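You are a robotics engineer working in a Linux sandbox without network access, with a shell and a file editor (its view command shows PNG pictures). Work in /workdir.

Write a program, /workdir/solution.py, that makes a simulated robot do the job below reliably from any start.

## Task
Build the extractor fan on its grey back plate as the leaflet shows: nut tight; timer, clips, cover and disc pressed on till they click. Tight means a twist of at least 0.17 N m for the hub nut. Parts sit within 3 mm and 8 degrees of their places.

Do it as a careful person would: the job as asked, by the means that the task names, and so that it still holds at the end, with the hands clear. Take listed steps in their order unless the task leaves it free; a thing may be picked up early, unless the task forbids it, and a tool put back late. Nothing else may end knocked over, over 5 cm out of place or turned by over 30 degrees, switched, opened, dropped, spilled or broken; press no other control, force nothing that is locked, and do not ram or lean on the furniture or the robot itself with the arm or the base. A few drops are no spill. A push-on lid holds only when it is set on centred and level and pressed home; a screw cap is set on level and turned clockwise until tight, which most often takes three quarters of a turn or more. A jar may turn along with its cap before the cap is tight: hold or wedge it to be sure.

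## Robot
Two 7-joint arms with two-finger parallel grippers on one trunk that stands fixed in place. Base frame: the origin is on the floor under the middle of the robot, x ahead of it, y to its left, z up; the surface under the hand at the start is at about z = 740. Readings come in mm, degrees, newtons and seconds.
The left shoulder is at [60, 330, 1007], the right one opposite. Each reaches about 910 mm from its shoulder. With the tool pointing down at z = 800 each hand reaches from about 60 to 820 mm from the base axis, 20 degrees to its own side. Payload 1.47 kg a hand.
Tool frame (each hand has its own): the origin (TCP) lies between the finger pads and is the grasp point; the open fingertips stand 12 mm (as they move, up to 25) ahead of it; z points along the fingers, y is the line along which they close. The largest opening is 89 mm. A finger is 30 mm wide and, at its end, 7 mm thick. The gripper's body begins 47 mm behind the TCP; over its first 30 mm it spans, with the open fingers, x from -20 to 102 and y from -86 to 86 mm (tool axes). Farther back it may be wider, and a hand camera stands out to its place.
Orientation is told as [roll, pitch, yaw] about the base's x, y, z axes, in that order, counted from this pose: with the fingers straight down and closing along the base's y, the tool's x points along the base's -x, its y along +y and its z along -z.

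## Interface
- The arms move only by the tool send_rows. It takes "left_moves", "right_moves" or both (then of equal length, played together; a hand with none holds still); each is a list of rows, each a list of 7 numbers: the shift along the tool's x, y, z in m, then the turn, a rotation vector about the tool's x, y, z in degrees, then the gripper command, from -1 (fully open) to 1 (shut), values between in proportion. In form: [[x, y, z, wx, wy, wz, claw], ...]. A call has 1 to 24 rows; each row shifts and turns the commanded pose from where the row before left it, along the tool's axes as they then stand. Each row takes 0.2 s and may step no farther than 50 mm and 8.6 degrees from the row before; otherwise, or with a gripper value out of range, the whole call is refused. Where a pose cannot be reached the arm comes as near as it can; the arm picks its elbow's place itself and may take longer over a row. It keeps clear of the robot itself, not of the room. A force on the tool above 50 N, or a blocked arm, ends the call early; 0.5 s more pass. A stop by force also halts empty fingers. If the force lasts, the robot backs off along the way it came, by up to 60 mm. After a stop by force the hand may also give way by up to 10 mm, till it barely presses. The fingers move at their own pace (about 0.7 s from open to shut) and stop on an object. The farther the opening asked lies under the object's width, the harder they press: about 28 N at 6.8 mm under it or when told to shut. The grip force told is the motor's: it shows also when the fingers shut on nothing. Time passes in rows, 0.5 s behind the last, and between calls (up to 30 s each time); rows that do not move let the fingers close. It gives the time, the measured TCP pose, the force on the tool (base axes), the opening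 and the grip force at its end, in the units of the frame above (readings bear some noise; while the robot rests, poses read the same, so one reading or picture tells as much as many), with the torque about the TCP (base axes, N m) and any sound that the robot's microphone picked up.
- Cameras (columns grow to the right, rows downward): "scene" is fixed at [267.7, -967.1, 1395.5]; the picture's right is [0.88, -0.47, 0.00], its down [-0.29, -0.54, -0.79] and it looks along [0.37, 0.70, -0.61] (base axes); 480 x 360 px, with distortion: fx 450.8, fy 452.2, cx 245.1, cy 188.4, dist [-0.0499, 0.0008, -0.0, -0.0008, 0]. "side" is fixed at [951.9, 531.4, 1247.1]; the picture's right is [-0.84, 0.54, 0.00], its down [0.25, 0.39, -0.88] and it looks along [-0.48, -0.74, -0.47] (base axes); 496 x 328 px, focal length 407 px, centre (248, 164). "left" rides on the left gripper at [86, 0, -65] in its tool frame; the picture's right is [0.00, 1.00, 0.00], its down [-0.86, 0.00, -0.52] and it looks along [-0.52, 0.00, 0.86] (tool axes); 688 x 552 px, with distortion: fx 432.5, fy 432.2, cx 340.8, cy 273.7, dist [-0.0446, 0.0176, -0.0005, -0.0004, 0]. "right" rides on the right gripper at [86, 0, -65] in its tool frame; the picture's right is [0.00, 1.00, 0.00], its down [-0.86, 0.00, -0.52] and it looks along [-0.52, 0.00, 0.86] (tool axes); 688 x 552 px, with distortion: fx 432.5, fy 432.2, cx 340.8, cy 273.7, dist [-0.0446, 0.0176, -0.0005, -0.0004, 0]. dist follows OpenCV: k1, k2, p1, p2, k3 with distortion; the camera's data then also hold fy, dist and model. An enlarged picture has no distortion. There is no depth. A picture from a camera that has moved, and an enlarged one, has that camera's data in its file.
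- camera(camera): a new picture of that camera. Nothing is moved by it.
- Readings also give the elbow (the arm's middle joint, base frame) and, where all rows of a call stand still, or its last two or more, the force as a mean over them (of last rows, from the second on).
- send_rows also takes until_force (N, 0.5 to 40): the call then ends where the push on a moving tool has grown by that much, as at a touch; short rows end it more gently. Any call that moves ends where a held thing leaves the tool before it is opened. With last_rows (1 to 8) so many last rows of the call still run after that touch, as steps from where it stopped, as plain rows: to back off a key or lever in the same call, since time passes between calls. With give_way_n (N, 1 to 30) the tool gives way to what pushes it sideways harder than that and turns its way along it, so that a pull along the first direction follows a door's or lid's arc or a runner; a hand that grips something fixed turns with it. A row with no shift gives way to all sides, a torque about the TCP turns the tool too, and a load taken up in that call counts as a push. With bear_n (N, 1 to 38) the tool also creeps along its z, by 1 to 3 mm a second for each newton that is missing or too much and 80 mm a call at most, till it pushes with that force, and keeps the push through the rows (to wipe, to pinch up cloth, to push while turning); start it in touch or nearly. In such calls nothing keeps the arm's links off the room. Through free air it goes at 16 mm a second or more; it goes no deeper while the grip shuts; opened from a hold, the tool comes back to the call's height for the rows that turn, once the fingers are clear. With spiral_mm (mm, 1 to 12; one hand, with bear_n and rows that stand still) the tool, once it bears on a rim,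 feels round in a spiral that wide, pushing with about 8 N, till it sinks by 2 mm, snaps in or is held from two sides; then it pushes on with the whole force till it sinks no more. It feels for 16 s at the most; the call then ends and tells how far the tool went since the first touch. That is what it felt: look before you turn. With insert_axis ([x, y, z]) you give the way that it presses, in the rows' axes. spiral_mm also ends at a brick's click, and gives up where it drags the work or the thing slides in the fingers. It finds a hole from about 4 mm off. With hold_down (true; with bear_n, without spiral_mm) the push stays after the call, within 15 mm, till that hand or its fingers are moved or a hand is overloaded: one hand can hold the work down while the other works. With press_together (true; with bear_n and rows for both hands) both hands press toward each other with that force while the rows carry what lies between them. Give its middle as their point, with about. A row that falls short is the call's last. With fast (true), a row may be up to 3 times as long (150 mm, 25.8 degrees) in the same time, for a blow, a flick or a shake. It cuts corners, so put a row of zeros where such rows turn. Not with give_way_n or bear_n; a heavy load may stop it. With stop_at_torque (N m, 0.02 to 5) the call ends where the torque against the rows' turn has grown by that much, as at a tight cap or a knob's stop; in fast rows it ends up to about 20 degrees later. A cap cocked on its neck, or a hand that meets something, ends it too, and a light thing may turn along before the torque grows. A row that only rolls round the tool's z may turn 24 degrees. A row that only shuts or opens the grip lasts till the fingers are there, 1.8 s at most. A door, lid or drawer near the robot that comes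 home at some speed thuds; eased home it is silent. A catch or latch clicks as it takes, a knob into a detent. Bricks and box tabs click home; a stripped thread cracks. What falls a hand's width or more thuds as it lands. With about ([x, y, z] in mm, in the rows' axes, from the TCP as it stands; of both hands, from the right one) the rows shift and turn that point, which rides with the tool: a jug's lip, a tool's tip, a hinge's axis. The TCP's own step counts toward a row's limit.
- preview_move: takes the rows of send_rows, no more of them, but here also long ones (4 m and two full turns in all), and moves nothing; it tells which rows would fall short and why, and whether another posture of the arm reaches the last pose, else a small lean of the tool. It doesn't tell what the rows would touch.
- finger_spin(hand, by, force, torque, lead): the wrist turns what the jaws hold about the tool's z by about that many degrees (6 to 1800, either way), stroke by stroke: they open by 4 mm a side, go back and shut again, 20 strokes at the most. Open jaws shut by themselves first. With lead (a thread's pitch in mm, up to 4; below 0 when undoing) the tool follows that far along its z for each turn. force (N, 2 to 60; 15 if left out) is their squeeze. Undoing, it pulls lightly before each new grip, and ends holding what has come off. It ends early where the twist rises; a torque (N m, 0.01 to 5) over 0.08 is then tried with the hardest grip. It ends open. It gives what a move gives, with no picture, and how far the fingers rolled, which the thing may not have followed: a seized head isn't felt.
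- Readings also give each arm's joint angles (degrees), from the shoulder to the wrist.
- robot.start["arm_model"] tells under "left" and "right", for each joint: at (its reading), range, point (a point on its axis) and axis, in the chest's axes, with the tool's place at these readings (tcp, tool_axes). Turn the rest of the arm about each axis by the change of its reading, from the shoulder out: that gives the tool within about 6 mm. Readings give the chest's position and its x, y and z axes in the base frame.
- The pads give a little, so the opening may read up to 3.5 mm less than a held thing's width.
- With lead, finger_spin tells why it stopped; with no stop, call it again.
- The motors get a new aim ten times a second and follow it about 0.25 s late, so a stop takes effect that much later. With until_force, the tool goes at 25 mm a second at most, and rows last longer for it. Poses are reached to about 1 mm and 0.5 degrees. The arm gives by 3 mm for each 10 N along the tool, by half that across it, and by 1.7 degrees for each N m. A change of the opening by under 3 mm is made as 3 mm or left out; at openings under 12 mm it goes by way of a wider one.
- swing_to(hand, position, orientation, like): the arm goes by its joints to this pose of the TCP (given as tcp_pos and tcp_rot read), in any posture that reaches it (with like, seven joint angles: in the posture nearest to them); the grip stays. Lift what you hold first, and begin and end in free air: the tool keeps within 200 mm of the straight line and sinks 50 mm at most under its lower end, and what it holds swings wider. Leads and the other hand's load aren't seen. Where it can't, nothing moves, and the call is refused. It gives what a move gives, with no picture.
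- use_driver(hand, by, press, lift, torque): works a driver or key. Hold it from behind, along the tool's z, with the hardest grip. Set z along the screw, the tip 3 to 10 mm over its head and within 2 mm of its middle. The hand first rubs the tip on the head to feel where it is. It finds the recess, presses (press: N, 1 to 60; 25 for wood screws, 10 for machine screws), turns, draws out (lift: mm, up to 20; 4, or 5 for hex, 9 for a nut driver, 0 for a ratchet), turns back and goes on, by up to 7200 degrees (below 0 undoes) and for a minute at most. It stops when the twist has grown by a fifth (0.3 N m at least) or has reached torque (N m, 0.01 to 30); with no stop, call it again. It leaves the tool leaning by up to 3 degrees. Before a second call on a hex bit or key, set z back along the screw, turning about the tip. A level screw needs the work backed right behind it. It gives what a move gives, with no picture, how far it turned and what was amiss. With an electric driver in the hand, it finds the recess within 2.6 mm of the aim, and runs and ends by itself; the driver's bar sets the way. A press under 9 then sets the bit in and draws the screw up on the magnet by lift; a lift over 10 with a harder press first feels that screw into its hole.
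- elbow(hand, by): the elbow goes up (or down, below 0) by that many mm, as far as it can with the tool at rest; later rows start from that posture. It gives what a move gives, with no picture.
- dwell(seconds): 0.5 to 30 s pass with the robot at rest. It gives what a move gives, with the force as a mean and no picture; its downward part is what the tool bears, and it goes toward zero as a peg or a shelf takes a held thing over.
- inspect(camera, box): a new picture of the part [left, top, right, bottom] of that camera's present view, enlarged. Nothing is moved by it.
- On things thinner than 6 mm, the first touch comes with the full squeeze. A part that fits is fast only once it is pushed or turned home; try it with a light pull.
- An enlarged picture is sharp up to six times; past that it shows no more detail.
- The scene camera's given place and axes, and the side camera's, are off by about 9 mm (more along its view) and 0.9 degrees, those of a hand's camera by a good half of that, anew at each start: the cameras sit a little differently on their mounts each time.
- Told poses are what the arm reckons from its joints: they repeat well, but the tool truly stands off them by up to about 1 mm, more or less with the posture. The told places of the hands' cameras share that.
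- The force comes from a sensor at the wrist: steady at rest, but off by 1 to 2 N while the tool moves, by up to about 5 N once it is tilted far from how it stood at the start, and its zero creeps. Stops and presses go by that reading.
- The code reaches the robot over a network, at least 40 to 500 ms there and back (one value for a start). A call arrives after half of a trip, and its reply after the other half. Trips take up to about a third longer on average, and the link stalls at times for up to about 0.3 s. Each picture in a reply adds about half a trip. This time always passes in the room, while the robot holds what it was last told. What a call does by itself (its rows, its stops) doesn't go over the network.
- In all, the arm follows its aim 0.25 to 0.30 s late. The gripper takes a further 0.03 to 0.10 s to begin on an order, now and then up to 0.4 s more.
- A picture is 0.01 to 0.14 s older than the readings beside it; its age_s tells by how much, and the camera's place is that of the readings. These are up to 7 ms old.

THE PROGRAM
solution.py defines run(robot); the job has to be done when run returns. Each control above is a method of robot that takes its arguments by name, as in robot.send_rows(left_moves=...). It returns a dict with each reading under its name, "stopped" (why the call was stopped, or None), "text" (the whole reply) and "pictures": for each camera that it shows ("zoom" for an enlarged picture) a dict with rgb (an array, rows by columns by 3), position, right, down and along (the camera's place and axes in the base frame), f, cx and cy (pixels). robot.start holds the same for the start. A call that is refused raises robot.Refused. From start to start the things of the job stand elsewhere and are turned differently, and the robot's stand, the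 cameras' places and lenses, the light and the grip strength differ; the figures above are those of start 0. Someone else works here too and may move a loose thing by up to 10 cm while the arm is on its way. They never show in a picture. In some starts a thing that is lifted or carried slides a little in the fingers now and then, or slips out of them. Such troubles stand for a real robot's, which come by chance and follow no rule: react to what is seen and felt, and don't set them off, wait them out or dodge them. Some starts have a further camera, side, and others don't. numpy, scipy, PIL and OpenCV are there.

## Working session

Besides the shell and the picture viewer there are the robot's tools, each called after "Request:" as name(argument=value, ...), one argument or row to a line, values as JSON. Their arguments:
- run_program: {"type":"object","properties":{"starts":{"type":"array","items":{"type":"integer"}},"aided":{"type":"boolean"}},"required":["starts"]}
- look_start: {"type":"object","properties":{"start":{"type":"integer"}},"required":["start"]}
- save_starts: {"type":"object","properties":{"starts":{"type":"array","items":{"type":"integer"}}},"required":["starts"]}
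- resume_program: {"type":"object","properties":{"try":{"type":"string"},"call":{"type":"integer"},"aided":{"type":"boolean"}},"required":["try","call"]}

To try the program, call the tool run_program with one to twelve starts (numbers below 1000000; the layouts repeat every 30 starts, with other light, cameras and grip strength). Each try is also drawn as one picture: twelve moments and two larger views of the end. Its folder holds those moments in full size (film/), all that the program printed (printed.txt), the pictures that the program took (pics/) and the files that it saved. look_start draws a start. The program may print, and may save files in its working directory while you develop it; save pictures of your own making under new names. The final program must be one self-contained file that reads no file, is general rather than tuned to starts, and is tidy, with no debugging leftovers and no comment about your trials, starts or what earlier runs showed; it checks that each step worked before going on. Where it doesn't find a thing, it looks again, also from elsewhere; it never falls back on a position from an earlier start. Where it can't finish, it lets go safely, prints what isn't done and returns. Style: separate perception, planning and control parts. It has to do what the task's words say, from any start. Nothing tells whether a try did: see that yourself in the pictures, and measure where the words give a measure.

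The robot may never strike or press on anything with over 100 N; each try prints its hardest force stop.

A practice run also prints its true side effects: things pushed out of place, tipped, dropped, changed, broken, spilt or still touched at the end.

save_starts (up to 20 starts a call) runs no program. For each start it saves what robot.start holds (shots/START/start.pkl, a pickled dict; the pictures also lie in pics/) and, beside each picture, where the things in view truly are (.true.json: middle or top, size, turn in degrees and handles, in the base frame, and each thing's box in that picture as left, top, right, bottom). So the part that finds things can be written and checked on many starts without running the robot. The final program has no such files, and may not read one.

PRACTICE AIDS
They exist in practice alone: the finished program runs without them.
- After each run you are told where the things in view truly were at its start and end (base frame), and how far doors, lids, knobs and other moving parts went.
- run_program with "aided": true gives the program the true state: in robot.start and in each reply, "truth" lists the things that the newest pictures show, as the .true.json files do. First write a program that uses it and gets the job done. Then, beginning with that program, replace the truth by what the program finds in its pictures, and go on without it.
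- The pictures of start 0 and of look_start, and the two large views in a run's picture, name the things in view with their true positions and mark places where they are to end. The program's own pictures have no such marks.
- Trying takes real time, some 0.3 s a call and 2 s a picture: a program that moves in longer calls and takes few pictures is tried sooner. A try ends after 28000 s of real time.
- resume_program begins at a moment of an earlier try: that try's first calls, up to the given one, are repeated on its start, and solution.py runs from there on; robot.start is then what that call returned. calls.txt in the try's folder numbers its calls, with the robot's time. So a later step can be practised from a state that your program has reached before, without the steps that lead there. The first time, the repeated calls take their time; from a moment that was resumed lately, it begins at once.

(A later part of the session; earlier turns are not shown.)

```bash
cd /workdir; cat src/4_plan.py src/5_control.py
```

```text
# ======================================================================================
# Planning
# ======================================================================================

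SHOULDERS = {'left': np.array([60.0, 330, 1007]), 'right': np.array([60.0, -330, 1007])}
UPPER_ARM, FOREARM = 298, 351
WRIST_REACH = 636        # from the shoulder, with a little to spare
MOST_ROLL = 150          # of the last joint, from the middle of its range
YAW_STEP = 15
LOOK_HEIGHT = 55         # of the hand over a grasp, to look at the thing
SPARE_GAP = 12           # the fingers open this much wider than a thing to take it
RELEASE_GAP = 8          # and this much wider to let it go
PITCHES = np.arange(-24, 58, 3)   # at which a hand can work on the table; above 0 its camera rises


@dataclass(eq=False)
class Hold:
    """How the fingers go about a kind of part."""
    widths: tuple           # at which it can be gripped: along its y, then along its x
    tips: float             # the fingertips' height over its foot in the grip
    top: float              # the height at which the fingertips push on it from above
    straddle: float = 0.0   # and their gap for that, to leave out what stands up in its middle
    nip: float = 0.0        # a rubber part is squeezed by no more than this, to stay round


HOLDS = {CAPACITOR: Hold((22,), 19, 40), TIMER: Hold((44, 32), 11.5, 23.5, 14), SHUTTER: Hold((46,), 11, 20, 36),
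         MOUNT: Hold((16,), 2.5, 11, 9, 3), MOTOR: Hold((48,), 9, 28, 16), CLIP: Hold((15,), 2.5, 14),
         IMPELLER: Hold((30,), 17.5, 27, 14), NUT: Hold((24.4,), 4, 12, 12), COVER: Hold((44,), 89, 102),
         DISC: Hold((56,), 3.5, 18)}


@dataclass(eq=False)
class Step:
    """One part's place on the plate, the base that takes it, and how it is fixed."""
    kind: Kind
    base: Kind
    seat: np.ndarray
    entry: float           # at this height over its seat it meets its pin or rim
    caught: float          # below this height it is surely on that pin or within that rim
    rest: float = 0.0      # and down to this height it slides freely
    fixing: str = 'set'


STEPS = ([Step(CAPACITOR, PLATE, upright(*CUP, 4), 14, 9),
          Step(TIMER, PLATE, upright(*FRAME, 4.5), 7.5, 6, 4.7, 'click'),
          Step(SHUTTER, PLATE, upright(*SEAT, 4), 7, 4)]
         + [Step(MOUNT, PLATE, upright(*pin, 4), 26, 18) for pin in PINS]
         + [Step(MOTOR, PLATE, upright(0, 0, 15), 15, 9)]
         + [Step(CLIP, PLATE, upright(*pin, 19), 11, 6, 1.8, 'click') for pin in PINS]
         + [Step(IMPELLER, MOTOR, upright(0, 0, 43), 38, 28),
            Step(NUT, MOTOR, upright(0, 0, 70), 11, 9, 7, 'screw'),
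            Step(COVER, PLATE, upright(0, 0, 4), 9, 5, 1.6, 'click'),
            Step(DISC, COVER, upright(0, 0, 92), 14, 8, 1.2, 'click')])
PITCH = 1.25             # of the nut's thread
TIGHT = 0.17             # N m


def steps_before(step):
    return STEPS[:STEPS.index(step)]


def assembly(steps):
    """The kind that the plate makes with the parts of these steps on it."""
    shape = Shape().add(PLATE.shape, np.eye(4))
    for step in steps:
        shape.add(step.kind.shape, step.seat)
    covered = any(step.kind is COVER for step in steps)
    return replace(PLATE, shape=shape, face=face(COVER.face.half, COVER.face.top + 4) if covered else PLATE.face)


def base_of(step):
    """The edges of a step's base, among the solids of all that is fitted before it."""
    shape = Shape().add(PLATE.shape, np.eye(4), step.base is PLATE)
    for earlier in steps_before(step):
        shape.add(earlier.kind.shape, earlier.seat, earlier.kind is step.base)
    return shape


@dataclass
class Grasp:
    """A hand on a thing, and how the thing is to be turned on its seat."""
    side: str
    grip: np.ndarray       # the tool in the thing's frame
    width: float
    turn: float = 0.0
    cost: float = 0.0
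    spare: float = SPARE_GAP


def azimuth(side, position):
    return np.degrees(np.arctan2(*(position[:2] - SHOULDERS[side][:2])[::-1]))


def roll_of(side, tool):
    """About where the last joint stands; 0 with the camera on the far side of the hand."""
    return wrap(azimuth(side, tool[:3, 3]) - yaw_of(tool))


def wrist_posture(side, tool):
    """How far the wrist is from the shoulder, and where its three joints stand while the elbow is up."""
    flange = tool[:3, 3] - 247 * tool[:3, 2] - SHOULDERS[side]
    outward = flange - (flange @ tool[:3, 2]) * tool[:3, 2]
    wrist = flange - 76 * outward / norm(outward)
    stretch = norm(wrist)
    bend = np.arccos(min((FOREARM ** 2 + stretch ** 2 - UPPER_ARM ** 2) / (2 * FOREARM * stretch), 1))
    dip = np.degrees(bend - np.arcsin(wrist[2] / stretch)) + 12.75
    hand = inv(upright(0, 0, 0, azimuth(side, SHOULDERS[side] + wrist)) @ pose(turn=(0, 90 + dip, 0))) @ tool
    return stretch, *np.degrees(np.arctan2([hand[1, 2], norm(hand[:2, 2]), hand[2, 1]], hand[(0, 2, 2), (2, 2, 0)]))


def reaches(side, tool):
    """Whether a hand gets to this pose and over it, short of its joints' ends and without its wrist flipping over."""
    for height in (0, LOOK_HEIGHT + 20):
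        stretch, swivel, bend, roll = wrist_posture(side, raised(tool, height))
        if not (110 < stretch < WRIST_REACH and abs(swivel) < 120 and bend > 12 and abs(roll) < 160):
            return False
    return abs(roll_of(side, tool)) <= MOST_ROLL and tool[0, 3] > 150


def crowding(tool, gap, things):
    """How closely a hand here is beset by the things; infinite if it would touch one."""
    points = carry(tool, hand_points(round(gap)))
    near = [thing for thing in things if apart(thing.place, tool) < 170 + 1.5 * thing.kind.size]
    room = np.array([99.0] + [c for t in near for c in t.kind.shape.clearances(carry(inv(t.place), points))])
    return np.inf if room.min() < 0.5 else (4 * np.maximum(1 - room / 9, 0) ** 3 + np.exp(-room / 25) / 20).sum()


def grip_pose(kind, width, yaw, offset=0.0, tilt=0.0):
    """The tool in a thing's frame, with its x axis at this yaw and the thing this far along the pads."""
    lowest = HOLDS[kind].tips + 13 * np.sin(np.radians(tilt))
    return (upright(0, 0, 0, yaw) @ pose((-offset, 0, lowest)) @ pose(turn=(0, -tilt, 0))
            @ pose(turn=(180, 0, 0)) @ pose((0, 0, -tip_ahead(width))))


def grip_options(kind):
    """The yaws at which a kind can be gripped, with its width there."""
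    widths = HOLDS[kind].widths
    if len(widths) == 1:
        return [(yaw, widths[0]) for yaw in range(0, 360, YAW_STEP)]
    return [(yaw, widths[yaw // 90 % 2]) for yaw in range(0, 360, 90)]


def plan_grasp(side, thing, seat, things, tilt=0):
    """The best way for a hand to take a thing and to set it on a seat; None if there is none."""
    kind, others = thing.kind, [other for other in things if other is not thing]

    def cost_at(place, grip, gap):
        tool = place @ grip
        if not reaches(side, tool):
            return np.inf
        return crowding(tool, gap, others) + (roll_of(side, tool) / 150) ** 2 / 2

    best = None
    for offset in (-9 * np.sin(np.radians(tilt)) * 2,) if tilt else (0, -5, 5):
        options = [(yaw, width, grip_pose(kind, width, yaw, offset, tilt)) for yaw, width in grip_options(kind)]
        taking = [cost_at(thing.place, grip, width + SPARE_GAP) for _, width, grip in options]
        setting = [cost_at(seat, grip, width + RELEASE_GAP) for _, width, grip in options]
        for (i, (yaw, width, grip)), (j, (seat_yaw, _, _)) in itertools.product(enumerate(options), repeat=2):
            cost = taking[i] + setting[j] + (0 if tilt else abs(offset) / 10)
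            if (seat_yaw - yaw) % (kind.period or YAW_STEP) == 0 and cost < (best.cost if best else np.inf):
                best = Grasp(side, grip, width, seat_yaw - yaw, cost)
    return best


def handy_spots(side, thing, things, table):
    """Free spots for a thing that this hand reaches well, the nearest first."""
    spots = table.free_spots(thing.kind, [other for other in things if other is not thing])
    spots = [spot for spot in spots if 300 < norm(spot - SHOULDERS[side][:2]) < 600]
    return sorted(spots, key=lambda spot: norm(spot - thing.place[:2, 3]))


def plan_push(side, step, plate):
    """The pose in which the fingertips rest on a part that is on its seat, with the plate at this pose."""
    hold, around = HOLDS[step.kind], [Thing(assembly(steps_before(step)), plate)]
    tools = [plate @ step.seat @ upright(0, 0, hold.top + tip_ahead(hold.straddle), yaw) @ pose(turn=(180, 0, 0))
             for yaw, _ in grip_options(step.kind)]
    return min(tools, key=lambda tool: (not reaches(side, tool),
                                        crowding(tool, hold.straddle, around) + abs(roll_of(side, tool)) / 150))


def plan_fetch(thing, builder, things, table):
    """A grasp, by either hand, and a free spot on the table from where the builder can take the thing."""
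    spots = handy_spots(builder, thing, things, table)
    for tilt, side in itertools.product((0, 12, 22, 32, 42), sorted(SHOULDERS, key=lambda s: s != builder)):
        for spot in [s for s in spots if 300 < norm(s - SHOULDERS[side][:2]) < 660][:3]:
            swing = azimuth(side, spot) - azimuth(side, thing.place[:2, 3])
            place = upright(*spot, TABLE_Z, yaw_of(thing.place) + swing)
            grasp = plan_grasp(side, thing, place, things, tilt)
            if grasp:
                return grasp, place
    return None, None


def closing_lines(stray):
    """Tool poses from above in which the fingers would close on a part in any pose, with its width there.

    Each has its origin where the pads are to meet the part.
    """
    kind, hold, place = stray.kind, HOLDS[stray.kind], stray.place
    uphill = np.degrees(np.arctan2(place[2, 1], place[2, 0])) if len(hold.widths) == 1 else 0
    usual, compact = (hold.tips + hold.top) / 2, kind.radius < 30
    lines = [((*heading(uphill + yaw + 90), 0), height, width) for yaw, width in grip_options(kind)
             for height in ((usual, hold.top - usual) if compact else (usual,))]
    lines += [((0, 0, side), hold.top / 2, hold.top) for side in (-1, 1) if compact]
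    for line, height, width in lines:
        y = place[:3, :3] @ line
        if abs(y[2]) < 0.4:
            x = np.cross(y, (0, 0, -1)) / norm(y[:2])
            frame = place @ pose((0, 0, height))
            frame[:3, :3] = np.c_[x, y, np.cross(x, y)]
            yield frame, width


def plan_landing(kind, grip, width):
    """How to set down a part so that it comes to stand: a cost, the hand's pitch and its height over the table.

    What leans by less than its tipping angle falls onto its foot. What is upside down is first laid on its side.
    """
    ups = np.c_[np.sin(np.radians(PITCHES)), 0 * PITCHES, -np.cos(np.radians(PITCHES))]
    held = inv(grip)
    sole = (carry(held, kind.shape.hull) @ ups.T).min(axis=0)
    drop = np.maximum(sole - (hand_points(round(width)) @ ups.T).min(axis=0) + 1, 0)
    uprightness = abs(ups @ held[:3, 2]) if kind.reversible else ups @ held[:3, 2]
    lean, tipping = np.arccos(np.clip(uprightness, -1, 1)), np.arctan2(min(kind.body.half), kind.middle[2])
    overturned = np.maximum(lean - np.pi / 2, 0) / (np.pi / 2 - tipping)
    costs = 3 * np.minimum(lean / tipping, 1.5) ** 2 + 3 * overturned ** 2 + drop / 5 + abs(PITCHES) / 200
    best = costs.argmin()
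    return costs[best], PITCHES[best], drop[best] - sole[best]


def rescue_cost(stray, tool, width, spare, others):
    """How closely the hand is beset in taking a stray part here; infinite if it would touch anything."""
    gaps = round(width), round(width + spare)
    if min(carry(tool, hand_points(gap))[:, 2].min() for gap in gaps) < TABLE_Z + 1.5:
        return np.inf
    cost = crowding(tool, gaps[1], others)
    if cost == np.inf or crowding(tool, gaps[0], others) == np.inf:
        return np.inf
    coming = np.vstack([carry(inv(stray.place) @ raised(tool, z), hand_points(gaps[1])) for z in (0, 12, 25, 45)])
    return cost if all(solid.distance(coming).min() > 1 for solid in stray.kind.shape.solids) else np.inf


def rescue_grasps(stray, others, sides):
    """The best few ways to take a part that lies or leans anywhere, each with its landing."""
    options, grasps = [], []
    for (frame, width), pitch in itertools.product(closing_lines(stray), (-24, -12, 0, 12, 24, 36)):
        pitched = frame @ pose(turn=(0, pitch, 0))
        for offset, depth in itertools.product((-12, -6, 0, 6, 12), (10, 6.5, 4)):
            tool = pitched @ pose((-offset, 0, depth - tip_ahead(width)))
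            cost, *landing = plan_landing(stray.kind, inv(stray.place) @ tool, width)
            cost += 3 * abs(frame[2, 1]) + (10 - depth) / 8 + abs(offset) / 20 + abs(pitch) / 60
            options += [(cost + (SPARE_GAP - spare) / 8, tool, width, spare, landing) for spare in (SPARE_GAP, 6)]
    for cost, tool, width, spare, landing in sorted(options, key=lambda option: option[0]):
        able = [side for side in sides if reaches(side, tool)]
        cost += rescue_cost(stray, tool, width, spare, others) if able else np.inf
        if cost < np.inf:
            grasps += [(Grasp(side, inv(stray.place) @ tool, width, 0, cost, spare), landing) for side in able]
        if len(grasps) > 60:
            break
    return sorted(grasps, key=lambda grasp: grasp[0].cost)


def plan_rescue(stray, builder, others, table):
    """A grasp on a stray part, by either hand, and the pose over a free spot in which to let it go."""
    spots = handy_spots(builder, stray, others, table)
    for grasp, (pitch, height) in rescue_grasps(stray, others, sorted(SHOULDERS, key=lambda side: side != builder)):
        way = np.copysign(1, roll_of(grasp.side, stray.place @ grasp.grip))
        near = [spot for spot in spots if 300 < norm(spot - SHOULDERS[grasp.side][:2]) < 660][:40]
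        for spot, roll in itertools.product(near, (90, 110) if pitch > 9 else (0, 45, 90)):
            tool = tool_pose((*spot, TABLE_Z + height), (0, pitch, azimuth(grasp.side, spot) + 180 - way * roll))
            tool[:2, 3] -= (tool @ inv(grasp.grip))[:2, 3] - spot
            if reaches(grasp.side, tool) and crowding(tool, grasp.width + RELEASE_GAP, others) < 1.5:
                return grasp, tool @ inv(grasp.grip)
    return None, None


def straight(start, end, step, turn_step=6.0):
    """Poses along the straight way from one pose to another."""
    turn = turn_of(inv(start) @ end)
    count = int(max(norm(end[:3, 3] - start[:3, 3]) / step, norm(turn) / turn_step)) + 1
    return [pose((end[:3, 3] - start[:3, 3]) * k / count) @ start @ pose(turn=turn * k / count)
            for k in range(1, count + 1)]


def plan_route(side, start, end, points, things):
    """Poses that take a hand (points: its outside and its load) over the things, no higher than need be."""
    rolls = roll_of(side, start), roll_of(side, end)
    tilts = [upright(0, 0, 0, -yaw_of(tool))[:3, :3] @ tool[:3, :3] for tool in (start, end)]
    bend = Rotation.from_matrix(tilts[0].T @ tilts[1]).as_rotvec(degrees=True)

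    def between(share):
        position = start[:3, 3] + share * (end[:3, 3] - start[:3, 3])
        tool = upright(*position, azimuth(side, position) - rolls[0] - share * (rolls[1] - rolls[0]))
        tool[:3, :3] = tool[:3, :3] @ tilts[0]
        return tool @ pose(turn=share * bend)

    swing = abs(rolls[1] - rolls[0]) + abs(azimuth(side, end[:3, 3]) - azimuth(side, start[:3, 3])) + norm(bend)
    shares = np.linspace(0, 1, int(max(norm(end[:3, 3] - start[:3, 3]) / 32, swing / 7)) + 2)
    tools = [between(share) for share in shares]
    level = -np.inf
    for tool in tools + [between(share) for share in (shares[1:] + shares[:-1]) / 2]:
        outside = carry(tool, points)
        rise = max([TABLE_Z + 20 - outside[:, 2].min()]
                   + [t.kind.shape.rise_needed(carry(inv(t.place), outside), 16) for t in things
                      if apart(t.place, tool) < 190 + 1.5 * t.kind.size])
        if rise > 0:
            level = max(level, tool[2, 3] + rise)
    lifts = [max(0.0, level - tool[2, 3]) for tool in (start, end)]
    corners = [start] + [raised(tool, np.interp(share, (0, 1), lifts)) for tool, share in zip(tools, shares)] + [end]
    route = straight(corners[0], corners[1], 30) + corners[1:2] * int(lifts[0] > 1)
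    for first, second in zip(corners[1:-2], corners[2:-1]):
        route += straight(first, second, 45, 8.4)
    return route + corners[-2:-1] * int(lifts[1] > 1) + straight(corners[-2], end, 25)


# ======================================================================================
# Control
# ======================================================================================

GIVE_UPWARD, GIVE_OUTWARD = 0.45, 0.15   # how far the arm gives for each newton of a downward push
GIVE_SIDEWAYS = 0.15                     # and for each newton from the side
MOST_PUSH = 47


class Trouble(Exception):
    """A step didn't go as planned."""


class Stuck(Exception):
    """The job can't go on."""


class Arm:
    """One arm: its moves, its grip and its camera."""

    def __init__(self, robot, side):
        self.robot, self.side, self.mount, self.calibrated = robot, side, NOMINAL_MOUNT, False
        self.opening = OPEN_GAP   # that is asked of the fingers
        self.load = None       # the thing in the fingers
        self.grip = None       # its pose in the tool frame
        self.width = 0.0       # and its width between the pads
        self.aim = np.eye(4)   # the commanded pose, as far as it can be told
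        self.origin = None     # where it was taken from
        self.clicked = False   # whether something has clicked home, and has not popped out again
        self.read(robot.start)

    @property
    def holding(self):
        return self.squeeze > 1.2 and abs(self.gap - self.width + 1.5) < 3.5

    @property
    def roll(self):
        return roll_of(self.side, self.aim)

    @property
    def wound(self):
        """Whether the first and third joints have crept against each other, or the wrist has flipped over."""
        return abs(self.joints[2]) > 60 or self.joints[5] < 0 or abs(self.joints[4]) > 130

    def read(self, reply, straining=False):
        """Takes in a reply. Unless the arm strains against something, its aim is about where it stands."""
        self.tool = tool_pose(reply[f'{self.side}_tcp_pos'], reply[f'{self.side}_tcp_rot'])
        self.gap, self.squeeze = reply[f'{self.side}_finger_gap'], reply[f'{self.side}_grip_force']
        self.joints = reply[f'{self.side}_joint angles']
        self.force, self.twist = np.array(reply[f'{self.side}_force']), reply[f'{self.side}_wrist_torque'][2]
        for sound in re.findall(r'snap|click|pop', reply['text'].partition('heard:')[2]):
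            self.clicked = sound != 'pop'
        if reply['stopped'] or not straining:
            lag = inv(self.aim) @ self.tool
            share = 0.3 if norm(lag[:3, 3]) < 1.5 and norm(turn_of(lag)) < 1 and not reply['stopped'] else 1.0
            self.aim = self.aim @ pose(share * lag[:3, 3], share * turn_of(lag))
        if self.load:
            self.load.place = self.tool @ self.grip
        self.reply = reply  # DEV
        trace(self, reply)  # DEV
        return reply['stopped']

    def call(self, control, **arguments):
        try:
            return getattr(self.robot, control)(**arguments)
        except self.robot.Refused as refusal:
            raise Trouble(f'the robot refused a move: {refusal}') from refusal

    def follow(self, poses, straining=False, **options):
        """Goes through the poses, a row for each. Gives the reason if it is stopped on the way."""
        for first in range(0, len(poses), 24):
            some = poses[first:first + 24]
            steps = [inv(a) @ b for a, b in zip([poses[first - 1] if first else self.aim] + some, some)]
            claw = np.clip((44.6 - self.opening) / 44.3, -1, 1)
            rows = np.round([[*step[:3, 3] / 1000, *turn_of(step), claw] for step in steps], 7).tolist()
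            self.aim = some[-1]
            stopped = self.read(self.call('send_rows', **{f'{self.side}_moves': rows}, **options), straining)
            if self.load and not self.holding:
                self.check_grip()
            if stopped:
                return stopped
        return None

    def check_grip(self):
        """Lets the fingers settle. What has slipped is gone, or hangs from them by a thinner part."""
        self.read(self.robot.dwell(seconds=1))
        if not self.holding:
            thing, thing.lost = self.load, True
            if self.gap > 4 and self.squeeze > 1.2:
                self.grip, self.width = pose((0, 0, 25)) @ self.grip, self.gap + 1.5
            else:
                self.load, thing.place = None, upright(*thing.place[:3, 3], yaw_of(thing.place))
            raise Trouble(f'the {thing.kind.name} has slipped from the fingers')

    def go(self, target, step=20, **options):
        return self.follow(straight(self.aim, target, step), **options)

    def stay(self, rows, **options):
        return self.follow([self.aim] * rows, **options)

    def settle(self, target, tolerance, points=((0, 0, 20),)):
        """Goes to a pose nearby, till points that ride with the tool are where they should be."""
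        for _ in range(4):
            self.follow(straight(self.aim, target, 15) + [target])
            if norm((carry(self.tool, points) - carry(target, points))[:, :2], axis=1).max() < tolerance:
                return

    def lean(self, force, drift=(0, 0), rows=1):
        """Pushes straight down by this much more. Under a push the arm gives way upward and outward."""
        level = np.add(drift, GIVE_OUTWARD * force * heading(azimuth(self.side, self.tool[:3, 3])))
        return self.follow([pose((*-level, -GIVE_UPWARD * force)) @ self.aim] * rows, straining=True)

    def press(self, most, travel):
        """Pushes down harder and harder till it clicks, or up to a force, or over a way."""
        start, idle = self.tool[:3, 3], self.force
        for _ in range(14):
            moved, force = self.tool[:3, 3] - start, self.force - idle
            if self.clicked or norm(force) > most - 1.5 or -moved[2] > travel:
                return
            if self.lean(min(8, most - norm(force)), 0.7 * (moved - GIVE_SIDEWAYS * force)[:2], 3):
                return

    def turn(self, by, pace=24, **options):
        """Rolls the tool about its own axis, clockwise as seen from behind, by so much a row."""
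        count = int(abs(by) / pace) + 1
        return self.follow([self.aim @ pose(turn=(0, 0, by * (k + 1) / count)) for k in range(count)], **options)

    def twist_home(self, enough):
        """Twists what the fingers hold, pressing so that the work stays put. Gives the greatest twist."""
        self.lean(8)
        twists = []
        while len(twists) < 5 and max(twists, default=0) < enough:
            self.turn(5, straining=True)
            twists.append(self.twist)
        return max(twists)

    def set_gap(self, gap):
        self.opening = gap

    def move_fingers(self, gap):
        self.set_gap(gap)
        self.stay(2)

    def swing(self, position, pitch=0):
        """Goes by the joints to a position, with the elbow up and the camera on the far side."""
        bearing = float(azimuth(self.side, np.array(position))) * (1 if self.side == 'right' else -1)
        self.read(self.call('swing_to', hand=self.side, position=list(position), orientation=[0, pitch, 180],
                            like=[bearing, -10, 0, 125, 0, 55 - pitch, bearing]))

    def look(self):
        self.read(self.robot.dwell(seconds=0.5))
        picture = self.robot.camera(camera=self.side)['pictures'][self.side]
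        return View(picture, self.tool, self.gap, self.mount)

    def enlarge(self, box):
        picture = self.robot.inspect(camera=self.side, box=[int(edge) for edge in box])['pictures']['zoom']
        return View(picture, self.tool, self.gap, self.mount)

    def close_up(self, view, points):
        """An enlarged picture of the part of a view that holds these points."""
        pixels = np.clip(view.project(points)[0], 0, view.size)
        half = np.minimum(max(np.ptp(pixels, axis=0) / 2 / view.size) + 0.04, 0.5) * np.array(view.size)
        middle = np.clip((pixels.min(axis=0) + pixels.max(axis=0)) / 2, half, view.size - half)
        enlarged = self.enlarge([*(middle - half), *(middle + half)])
        enlarged.wood = view.wood
        return enlarged

    def calibrate(self):
        """Finds how the camera sits on the hand. The fingers have to be open, before a light ground."""
        self.mount = NOMINAL_MOUNT
        whole = self.look()
        mount, support = find_mount(whole, [self.enlarge((0, 330, 276, 552)), self.enlarge((412, 330, 688, 552))])
        self.mount, self.calibrated = mount, support > 0.85
        log('calibrate', self.side, support, six(inv(NOMINAL_MOUNT) @ mount))  # DEV
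```

```bash
cd /workdir; cat src/6_job.py src/9_dev.py; cat dev/x/drops.py
```

```text
# ======================================================================================
# The job
# ======================================================================================

SURVEY_SPOTS = {'left': ((580, 0), (290, 0), (290, 300), (580, 300)),
                'right': ((580, -230), (290, -230), (290, -540), (580, -540))}
SURVEY_HEIGHT = 1085
TOUR_SHIFTS = ((0, 0, 0), (-50, 70, -20), (-20, -70, -20))
CAMERA_LEAN = 31         # with the hand pitched by this much its camera looks straight down
REST_SPOTS = {'left': (300, 400, 1060), 'right': (300, -440, 1060)}
STROKE = 120             # the wrist turns the nut this far to either side of the middle of its range
ATTEMPTS = 6


class Job:
    def __init__(self, robot):
        self.arms = {side: Arm(robot, side) for side in SHOULDERS}
        self.things = []       # all that stands on the table or is in a hand
        self.work = None       # the plate, with what has been fitted on it
        self.done = []
        self.table = self.builder = None

    def others(self, *things):
        return [other for other in self.things if other not in things]

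    # ---- moving about ----

    def travel(self, arm, target):
        for other in self.arms.values():
            if other is not arm or arm.wound and not arm.load:
                self.rest(other)
        self.go_over(arm, target)

    def go_over(self, arm, target):
        points = hand_points(round(max(arm.gap, arm.opening)))
        if arm.load:
            points = np.vstack([points, carry(arm.grip, arm.load.kind.shape.hull)])
        stopped = arm.follow(plan_route(arm.side, arm.tool, target, points, self.others(arm.load)))
        if stopped or norm(arm.tool[:3, 3] - target[:3, 3]) > 12:
            raise Trouble(f'the {arm.side} hand did not get there: {stopped}')

    def rest(self, arm):
        target = tool_pose(REST_SPOTS[arm.side], (0, 0, 180))
        if norm(arm.tool[:3, 3] - target[:3, 3]) > 30:
            self.go_over(arm, target)
        if arm.wound:
            self.unwind(arm)

    def unwind(self, arm):
        """Swings a resting arm into its usual posture. A wrist that has flipped over is stretched out for that."""
        spot = REST_SPOTS[arm.side]
        try:
            arm.swing(spot)
        except Trouble:
            self.go_over(arm, tool_pose(np.add(spot, (150, 0, 20)), (0, 60, 180)))
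            arm.swing(np.add(spot, (150, 0, 20)).tolist(), 60)
            self.go_over(arm, tool_pose(spot, (0, 0, 180)))

    # ---- looking ----

    def tour(self, shift):
        """Views of the whole table, from both hands."""
        views = []
        for side, arm in self.arms.items():
            arm.set_gap(OPEN_GAP)
            for spot in SURVEY_SPOTS[side]:
                self.travel(arm, tool_pose(np.add((*spot, SURVEY_HEIGHT), shift), (0, CAMERA_LEAN, 180)))
                if not arm.calibrated:
                    arm.calibrate()
                views.append(arm.look())
        return views

    def survey(self):
        """Finds all things, going round again from other spots as long as one is missing."""
        for side in ('right', 'left'):
            self.arms[side].swing(REST_SPOTS[side])
        wanted = {kind: kind.count for kind in KINDS}
        for shift in TOUR_SHIFTS:
            views = self.tour(shift)
            self.table = self.table or Table(views)
            for thing in find_things(views, wanted, Table.REGION, self.things):
                log('found', thing.kind.name, six(thing.place), thing.score)  # DEV
                self.things.append(thing)
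                wanted[thing.kind] -= 1
            keep('survey', views, self.things, [])  # DEV
            wanted = {kind: count for kind, count in wanted.items() if count}
            if not wanted:
                break
        if PLATE in wanted:
            raise Stuck('the back plate is nowhere to be seen')
        self.work = next(thing for thing in self.things if thing.kind is PLATE)
        self.builder = self.arms[min(SHOULDERS, key=lambda side: norm(self.work.place[:3, 3] - SHOULDERS[side]))]

    def look_down(self, spot, height, points=None):
        """A view from straight above a spot, by the hand on its side. If points are given, it is enlarged to them."""
        arm = self.arms['left' if spot[1] > -60 and spot[1] > self.work.place[1, 3] + 150 else self.builder.side]
        offset = np.array(spot) - SHOULDERS[arm.side][:2]
        bearing = azimuth(arm.side, np.array(spot))
        position = SHOULDERS[arm.side][:2] + np.clip(norm(offset) - 40, 260, 560) * heading(bearing)
        arm.set_gap(OPEN_GAP)
        self.travel(arm, tool_pose((max(position[0], 280), position[1], height), (0, CAMERA_LEAN, bearing + 180)))
        view = arm.look()
        return view if points is None else arm.close_up(view, points)

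    def look_closer(self, guess, others):
        """How a part lies, from enlarged views of its ends and from above; None if it isn't there after all."""
        kind, middle = guess.kind, guess.middle
        along = heading(np.degrees(np.arctan2(*guess.place[1::-1, 2])) if 30 < lean_of(guess.place) < 150 else 90)
        around = middle + grid(*[(1, 1)] * 3) * (max(kind.bulk, kind.radius) + 8)
        views = [self.look_down(middle[:2] + offset * along, 980, around) for offset in (-130, 0, 130)]
        found = find_stray(views, kind, middle[:2] + np.array([[-1.2], [1.2]]) * kind.bulk, others)
        log('closer', kind.name, [(six(t.place), lean_of(t.place).round(), round(t.score, 2)) for t in found])  # DEV
        keep('closer', views, found[:1] or [guess], others)  # DEV
        return found[0] if found and found[0].score > 0.5 else None

    def search(self, kind, spot, others):
        """Looks for a thing that has gone from a spot: from above it, from all round, then all over the table."""
        views, mistakes = [self.look_down(spot, 1010)], []
        for offset in ((0, -150), (0, 150), (-150, 0), (150, 0), None):
            views += [self.look_down(spot + offset, 1010)] if offset else self.tour(TOUR_SHIFTS[0])
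            region = spot + np.array([[-1], [1]]) * (60 * len(views) + 40) if offset else Table.REGION
            guesses = find_things(views, {kind: 1}, region, others)
            if kind.name == PLATE.name and guesses:
                return guesses[0]
            if kind in HOLDS:
                guesses += find_stray(views, kind, region, others)
            log('guesses', kind.name, spot, [(six(t.place), round(t.score, 2)) for t in guesses])  # DEV
            keep('search', views[-2:] if len(views) == 2 else views[-1:], guesses[:1] or [Thing(kind, upright(*spot, 0))], others)  # DEV
            for guess in sorted(guesses, key=lambda guess: -guess.score):
                if guess.score > 0.7 - 0.1 * len(views) and all(norm(guess.middle - mistake.middle) > kind.bulk / 2
                                                                for mistake in mistakes):
                    thing = self.look_closer(guess, others)
                    if thing:
                        return thing
                    mistakes.append(guess)
        raise Stuck(f'the {kind.name} is nowhere to be seen')

    def relocate(self, thing, views):
        """Updates the place of a thing that stands on the table from new views. Gives how far it has moved."""
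        others = self.others(thing)
        seen = refit(thing, views, others, 7)
        log('refit', thing.kind.name, six(inv(thing.place) @ seen.place), seen.score)  # DEV
        keep('refit', views, [seen], others)  # DEV
        if seen.score < (0.4 if thing is self.work else 0.55):
            found = find_things(views[:1], {thing.kind: 1}, thing.place[:2, 3] + [[-130], [130]], others)
            if not found or thing is not self.work and apart(found[0].place, thing.place) < 10:
                thing.lost = True
                raise Trouble(f'the {thing.kind.name} does not stand where it stood')
            seen = refit(found[0], views[:1], others, 1)
            log('moved', thing.kind.name, six(seen.place), seen.score)  # DEV
        moved = apart(thing.place, seen.place) + abs(yaw_of(inv(thing.place) @ seen.place))
        thing.place = seen.place
        return moved

    # ---- taking and leaving ----

    def pick(self, thing, grasp):
        arm = self.approach(thing.place, grasp)
        view = arm.look()
        views = [view, arm.close_up(view, carry(thing.place, thing.kind.shape.points))]
        if self.relocate(thing, views) > 8:
            raise Trouble(f'the {thing.kind.name} has been moved')
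        self.seize(thing, thing.place, grasp)

    def approach(self, place, grasp):
        arm = self.arms[grasp.side]
        arm.set_gap(grasp.width + grasp.spare)
        self.travel(arm, raised(place @ grasp.grip, LOOK_HEIGHT))
        return arm

    def seize(self, thing, place, grasp):
        arm, target = self.arms[grasp.side], place @ grasp.grip
        arm.settle(raised(target, thing.kind.face.top - HOLDS[thing.kind].tips + 18), 1.0)
        arm.go(target, 5, until_force=8)
        log('at grasp', six(inv(target) @ arm.tool))  # DEV
        if norm(arm.tool[:3, 3] - target[:3, 3]) > 4:
            arm.go(raised(target, LOOK_HEIGHT))
            raise Trouble(f'the fingers met something on the way to the {thing.kind.name}')
        arm.width = grasp.width
        arm.move_fingers(grasp.width - HOLDS[thing.kind].nip if HOLDS[thing.kind].nip else 0)
        if not arm.holding:
            arm.move_fingers(grasp.width + grasp.spare)
            arm.go(raised(target, LOOK_HEIGHT))
            raise Trouble(f'the fingers missed the {thing.kind.name}')
        arm.load, arm.grip, arm.origin = thing, inv(arm.tool) @ place, place
        arm.grip[1, 3] -= carry(arm.grip, thing.kind.middle)[1]
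        arm.go(raised(arm.tool, 25), 10)

    def release(self, arm):
        arm.load = None
        arm.move_fingers(arm.width + RELEASE_GAP)
        arm.go(raised(arm.tool, LOOK_HEIGHT), 15)

    def put_down(self, arm, place):
        thing = arm.load
        self.travel(arm, raised(place, 20) @ inv(arm.grip))
        arm.go(raised(place, -30) @ inv(arm.grip), 4, until_force=4)
        self.release(arm)
        thing.place = upright(*thing.place[:2, 3], TABLE_Z, yaw_of(thing.place))

    def take(self, step):
        """Picks up a part for a step, by way of a handier spot if need be. Gives the grasp."""
        if not any(thing.kind is step.kind for thing in self.things):
            self.things.append(Thing(step.kind, self.work.place, lost=True))
            self.recover()
        thing = min((thing for thing in self.things if thing.kind is step.kind),
                    key=lambda thing: apart(thing.place, self.work.place))
        for _ in range(3):
            grasp = plan_grasp(self.builder.side, thing, self.work.place @ step.seat, self.things)
            if grasp:
                if step.kind is COVER:
                    self.measure_plate(step, grasp)
                log('grasp', thing.kind.name, grasp.cost, six(inv(grasp.grip)), grasp.turn)  # DEV
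                self.pick(thing, grasp)
                return grasp
            fetch, spot = plan_fetch(thing, self.builder.side, self.things, self.table)
            if not fetch:
                break
            log('fetch', fetch.side, six(thing.place @ fetch.grip), 180 - lean_of(fetch.grip), six(spot))  # DEV
            self.pick(thing, fetch)
            self.put_down(self.arms[fetch.side], spot @ upright(0, 0, 0, fetch.turn))
        raise Trouble(f'no hand can take the {thing.kind.name}')

    # ---- fitting ----

    def guided(self, step, views):
        """The plate's pose as the step's own base shows it."""
        self.relocate(self.work, views)
        place, support = fit_edges(base_of(step), self.work.place, views, (0.8, 0.8, 0.3, 0, 0, 0.4), (0.9, 0.6, 0.4),
                                   self.others(self.work))
        log('guide', six(inv(self.work.place) @ place), support)  # DEV
        return place if support > 0.35 else self.work.place

    def measure_plate(self, step, grasp):
        """The cover will hide the plate, so the plate is looked at beforehand, from about the same posture."""
        tool = self.work.place @ step.seat @ upright(0, 0, 0, grasp.turn) @ grasp.grip
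        self.builder.set_gap(OPEN_GAP)
        self.travel(self.builder, tool @ pose((30, 0, -55)))
        view = self.builder.look()
        self.work.place = self.guided(step, [view])

    def line_up(self, arm, step, turn):
        """Brings the held part over its seat and looks at both. Gives the seat."""
        thing, offset = arm.load, step.seat @ upright(0, 0, 0, turn)
        self.travel(arm, raised(self.work.place @ offset, step.entry + 17) @ inv(arm.grip))
        view = arm.look()
        soles = carry(thing.place, thing.kind.shape.soles)
        views = [view, arm.close_up(view, np.vstack([soles, soles + (0, 0, thing.kind.face.top), soles - (0, 0, 25)]))]
        held = refit_held(thing, views, (0, 0, HOLDS[thing.kind].tips + 4))
        log('held', thing.kind.name, six(inv(arm.tool) @ held.place @ inv(arm.grip)), held.score)  # DEV
        keep('held', views, [held], [])  # DEV
        if held.score < 0.35:
            raise Trouble(f'the {thing.kind.name} sits askew in the fingers')
        arm.grip, thing.place = inv(arm.tool) @ held.place, held.place
        return (self.work.place if step.kind is COVER else self.guided(step, views)) @ offset

    def lower(self, arm, step, seat):
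        """Lowers the held part till it bears on something. Gives whether it went in."""
        thing = arm.load
        guided = thing.kind.shape.soles if thing.kind.period else [(0, 0, 0)]
        arm.settle(raised(seat, step.entry + 3) @ inv(arm.grip), 0.55, carry(arm.grip, guided))
        log('over seat', six(inv(seat) @ thing.place))  # DEV
        for force in (5, 8, 13):
            arm.go(raised(seat, step.rest - 4) @ inv(arm.grip), 3, until_force=force)
            log('down', six(inv(seat) @ thing.place))  # DEV
            height = thing.place[2, 3] - seat[2, 3]
            if height < min(step.caught, step.rest + 2):
                break
        return height < step.caught

    def push_home(self, step, most):
        """Pushes on a part with the fingertips. Gives how high they found it to stand over its seat."""
        arm, target = self.builder, plan_push(self.builder.side, step, self.work.place)
        arm.set_gap(HOLDS[step.kind].straddle)
        arm.follow(plan_route(arm.side, arm.tool, raised(target, step.entry + 6), hand_points(20), []))
        arm.settle(raised(target, step.entry + 4), 1.0)
        if arm.go(raised(target, -5), 3, until_force=4):
            arm.press(most, step.entry + 3)
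        height = arm.tool[2, 3] - target[2, 3]
        log('pushed', height, arm.clicked)  # DEV
        arm.go(raised(target, LOOK_HEIGHT), 15)
        return height

    def seated(self, step):
        """Whether a picture shows the part on its seat."""
        view = self.builder.look()
        self.relocate(self.work, [view])
        seat, around = self.work.place @ step.seat, [Thing(assembly(steps_before(step)), self.work.place)]
        seen = refit(Thing(step.kind, seat), [view], around, 1)
        log('seated', six(inv(seat) @ seen.place), seen.score)  # DEV
        keep('seated', [view], [seen], [])  # DEV
        if seen.score < 0.45:
            seen = self.look_closer(Thing(step.kind, seat), around + self.others(self.work))
        return seen is not None and norm(seen.place[:3, 3] - seat[:3, 3]) < 2.5 and lean_of(seen.place) < 6

    def screw_down(self, arm, step):
        """Runs the nut down its thread, stroke by stroke, and tightens it. Gives whether it is tight."""
        level, turned, full = arm.aim[2, 3], 0.0, step.rest / PITCH * 360
        arm.load, twists = None, []
        for stroke in range(18):
            before = arm.roll
            if twists and twists[-1] > TIGHT / 2:
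                seated = True
            else:
                arm.go(raised(arm.aim, -1.5), straining=True)
                seated = arm.turn(STROKE - before, 24 if turned < full - 500 else 8, stop_at_torque=0.08)
                turned += arm.roll - before
            log('stroke', stroke, turned)  # DEV
            if seated and arm.roll < STROKE - 30:
                twists.append(arm.twist_home(1.7 * TIGHT))
                log('twists', twists)  # DEV
                if len(twists) > 1 and (max(twists) > 1.3 * TIGHT or len(twists) > 3 and max(twists) > TIGHT):
                    return True
            arm.move_fingers(arm.width + RELEASE_GAP)
            arm.turn((0 if twists and twists[-1] > TIGHT / 2 else -STROKE) - arm.roll)
            arm.go(raised(arm.aim, level + 0.5 - min(turned, full) / 360 * PITCH - arm.aim[2, 3]))
            arm.move_fingers(0)
        return False

    def fit(self, step, grasp):
        arm, thing = self.builder, self.builder.load
        for _ in range(3):
            seat = self.line_up(arm, step, grasp.turn)
            save_state(self, 'over' + step.kind.name)  # DEV
            arm.clicked = False
            if self.lower(arm, step, seat):
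                break
        else:
            raise Trouble(f'the {thing.kind.name} does not go into its place')
        tight = step.fixing != 'screw' or self.screw_down(arm, step)
        self.release(arm)
        for _ in range(3):
            if step.fixing != 'click' or arm.clicked or self.push_home(step, MOST_PUSH) < -3:
                break
        if not tight:
            raise Stuck(f'the {thing.kind.name} does not get tight')
        if step.fixing == 'click' and not arm.clicked:
            thing.lost = True
            raise Trouble(f'the {thing.kind.name} does not click')
        self.things.remove(thing)
        self.note(self.done + [step])
        if not self.seated(step):
            self.note(steps_before(step))
            self.things.append(thing)
            thing.lost = True
            raise Trouble(f'the {thing.kind.name} is not on its seat')

    def note(self, done):
        self.done, self.work.kind = done, assembly(done)

    # ---- the whole ----

    def put_back(self, arm):
        if arm.load:
            self.put_down(arm, arm.origin)

    def recover(self):
        """Gets the hands empty and the things' places known again."""
        for arm in self.arms.values():
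            self.put_back(arm)
        for thing, _ in itertools.product(self.things, range(4)):
            if thing.lost:
                self.retrieve(thing)
        if any(thing.lost for thing in self.things):
            raise Trouble('a part does not come to stand')

    def retrieve(self, thing):
        """Finds a lost thing. Unless it stands on the table, it is stood there, to be looked at again."""
        others = self.others(thing)
        stray = self.search(thing.kind, thing.place[:2, 3], others)
        middle = stray.middle
        if lean_of(stray.place) < 7 and abs(stray.place[2, 3] - TABLE_Z) < 3:
            thing.place, thing.lost = upright(*middle[:2], TABLE_Z, yaw_of(stray.place)), False
            return
        thing.place = upright(*middle, yaw_of(stray.place))
        grasp, landing = plan_rescue(stray, self.builder.side, others, self.table)
        if not grasp:
            raise Trouble(f'no hand can get at the {thing.kind.name}')
        log('rescue', grasp.side, grasp.cost, grasp.width, grasp.spare, six(stray.place @ grasp.grip), 'to', six(landing), lean_of(landing), 180 - lean_of(landing @ grasp.grip))  # DEV
        arm = self.approach(stray.place, grasp)
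        self.seize(thing, stray.place, grasp)
        self.put_down(arm, landing @ grasp.grip @ arm.grip)

    def build(self):
        if not load_state(self):  # DEV
            self.survey()
        if 'experiment' in globals(): return experiment(self)  # DEV
        attempts = 0
        while len(self.done) < len(STEPS):
            step = STEPS[len(self.done)]
            try:
                self.recover()
                log('=====', step.kind.name)  # DEV
                save_state(self, len(self.done))  # DEV
                self.fit(step, self.take(step))
                attempts = 0
            except Trouble as trouble:
                log('TROUBLE', trouble)  # DEV
                attempts += 1
                if attempts == ATTEMPTS:
                    raise Stuck(trouble) from trouble

    def withdraw(self):
        """Puts back what is still held and takes the hands away."""
        for action, arm in itertools.product((self.put_back, self.rest), self.arms.values()):
            try:
                action(arm)
            except Trouble as trouble:
                print(f'While leaving off: {trouble}.')


def run(robot):
    robot = Counted(robot)  # DEV
    job = Job(robot)
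    try:
        job.build()
    except (Trouble, Stuck) as reason:
        print(f'Stopped: {reason}.')
        print('Not done:', ', '.join(step.kind.name for step in STEPS[len(job.done):]))
    job.withdraw()




# DEV-BEGIN
import pickle, re
np.set_printoptions(suppress=True, precision=2, linewidth=200)
_n = [0, 0]
def six(T): return np.r_[T[:3, 3], turn_of(T)]
def log(*a):
    with open('log.txt', 'a') as f: print(*[round(float(x), 2) if isinstance(x, (float, np.floating)) else x for x in a], file=f)
def trace(arm, r):
    s = arm.side
    extra = [l for l in r['text'].split('\n') if l and not re.match(r'(time|left_|right_|chest|(left|right) joints allow)', l)]
    log('   .', r['time'], s[0], np.array(r[s + '_tcp_pos']), np.array(r[s + '_tcp_rot']), 'F', np.array(r[s + '_force']), 'T', r[s + '_wrist_torque'][2], 'g', r[s + '_finger_gap'], r[s + '_grip_force'], 'j', np.array(r[s + '_joint angles']).round().astype(int), *extra)
def keep(name, views, things, others):
    _n[0] += 1
    ims = []
    for v in views:
        im = v.rgb[..., ::-1].copy()
        for t in things:
            for u in v.edges(t.kind.shape, t.place, others)[1]: cv2.circle(im, (int(u[0] * 16), int(u[1] * 16)), 18, (0, 255, 0), -1, cv2.LINE_AA, 4)
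        ims.append(cv2.copyMakeBorder(im, 0, 600 - im.shape[0], 0, 0, 0)[:560])
    cv2.imwrite(f'k{_n[0]:03d}_{name}_{things[0].kind.name.split()[-1] if things else ""}.jpg', np.hstack(ims) if len(ims) != 8 else np.vstack([np.hstack(ims[:4]), np.hstack(ims[4:])]))
    pickle.dump(([(cv2.imencode('.jpg', v.rgb, [1, 97, cv2.IMWRITE_JPEG_SAMPLING_FACTOR, cv2.IMWRITE_JPEG_SAMPLING_FACTOR_444])[1], v.focal, v.centre, v.tool, v.gap, v.camera) for v in views], [(t.kind.name, t.place) for t in things], [(t.kind.name, t.place) for t in others], _n[1]), open(f'k{_n[0]:03d}.pkl', 'wb'))
    log('keep', _n[0], name)
class Counted:
    def __init__(self, robot): self._r = robot; self.n = 0; self.drop = None
    def __getattr__(self, k):
        v = getattr(self._r, k)
        if k in ('start', 'Refused'): return v
        def f(*a, **kw):
            key = [x for x in kw if x.endswith('_moves')]
            if self.drop is not None and key and len(kw[key[0]]) > 3:
                rows = kw[key[0]]; i = min(len(rows) - 1, int(self.drop[0] * len(rows)))
                rows = [list(x) for x in rows[:i + 3]]
                for x in rows[i:]: x[6] = float(np.clip((44.6 - self.drop[1] - 4) / 44.3, -1, 1))
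                kw[key[0]] = rows; log('DROP at row', i); self.drop = None
            r = v(*a, **kw); self.n += 1; self.last = r; return r
        return f
def save_state(job, tag):
    _n[1] = len(job.done)
    ix = {id(t): i for i, t in enumerate(job.things)}; n = job.builder.robot.n
    d = dict(n=n, origin={s: a.origin for s, a in job.arms.items()}, things=[(t.kind.name, t.place) for t in job.things], room=np.minimum(job.table.room, 250).astype(np.uint8), builder=job.builder.side, done=len(job.done),
             arms={s: (a.mount, a.opening, a.aim, ix.get(id(a.load)), a.grip, a.width) for s, a in job.arms.items()})
    pickle.dump(d, open(f's_{tag}.pkl' if not isinstance(tag, int) else f's_{tag}_{n}.pkl', 'wb')); log('state', tag, n)
def load_state(job):
    import base64, zlib
    if 'RESUME' not in globals(): return False
    d = pickle.loads(zlib.decompress(base64.b64decode(RESUME))); K = {k.name: k for k in KINDS}
    job.things = [Thing(K[n], p) for n, p in d['things']]; job.table = Table.__new__(Table); job.table.room = d['room'].astype(float); job.builder = job.arms[d['builder']]
    job.builder.robot.n = d['n']
    for s, (m, c, aim, l, g, *w) in d['arms'].items():
        a = job.arms[s]; a.mount, a.opening, a.aim, a.load, a.grip, a.width = m, c if w else 44.6 - 44.3 * c, aim, None if l is None else job.things[l], g, w[0] if w else 0
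    for a in job.arms.values(): a.origin = d.get('origin', {}).get(a.side)
    if 'fitted' in d:
        job.things = [t for i, t in enumerate(job.things) if i not in [f[1] for f in d['fitted']]]; d['done'] = len(d['fitted'])
    _n[1] = d['done']; job.done = STEPS[:d['done']]; job.work = [t for t in job.things if t.kind is PLATE][0]; job.work.kind = assembly(job.done)
    return True
# DEV-END


import random
DROP_KINDS = DROPS
_line_up = Job.line_up
_seen = set()
def _dropping(self, arm, step, turn):
    rnd = random.Random(int(arm.robot.start['right_tcp_pos'][0] * 10) * 100 + len(self.done) + SEED)
    if len(self.done) not in _seen and len(self.done) in DROP_KINDS:
        _seen.add(len(self.done))
        arm.robot.drop = (rnd.uniform(*SPAN), arm.width)
    return _line_up(self, arm, step, turn)
Job.line_up = _dropping
```

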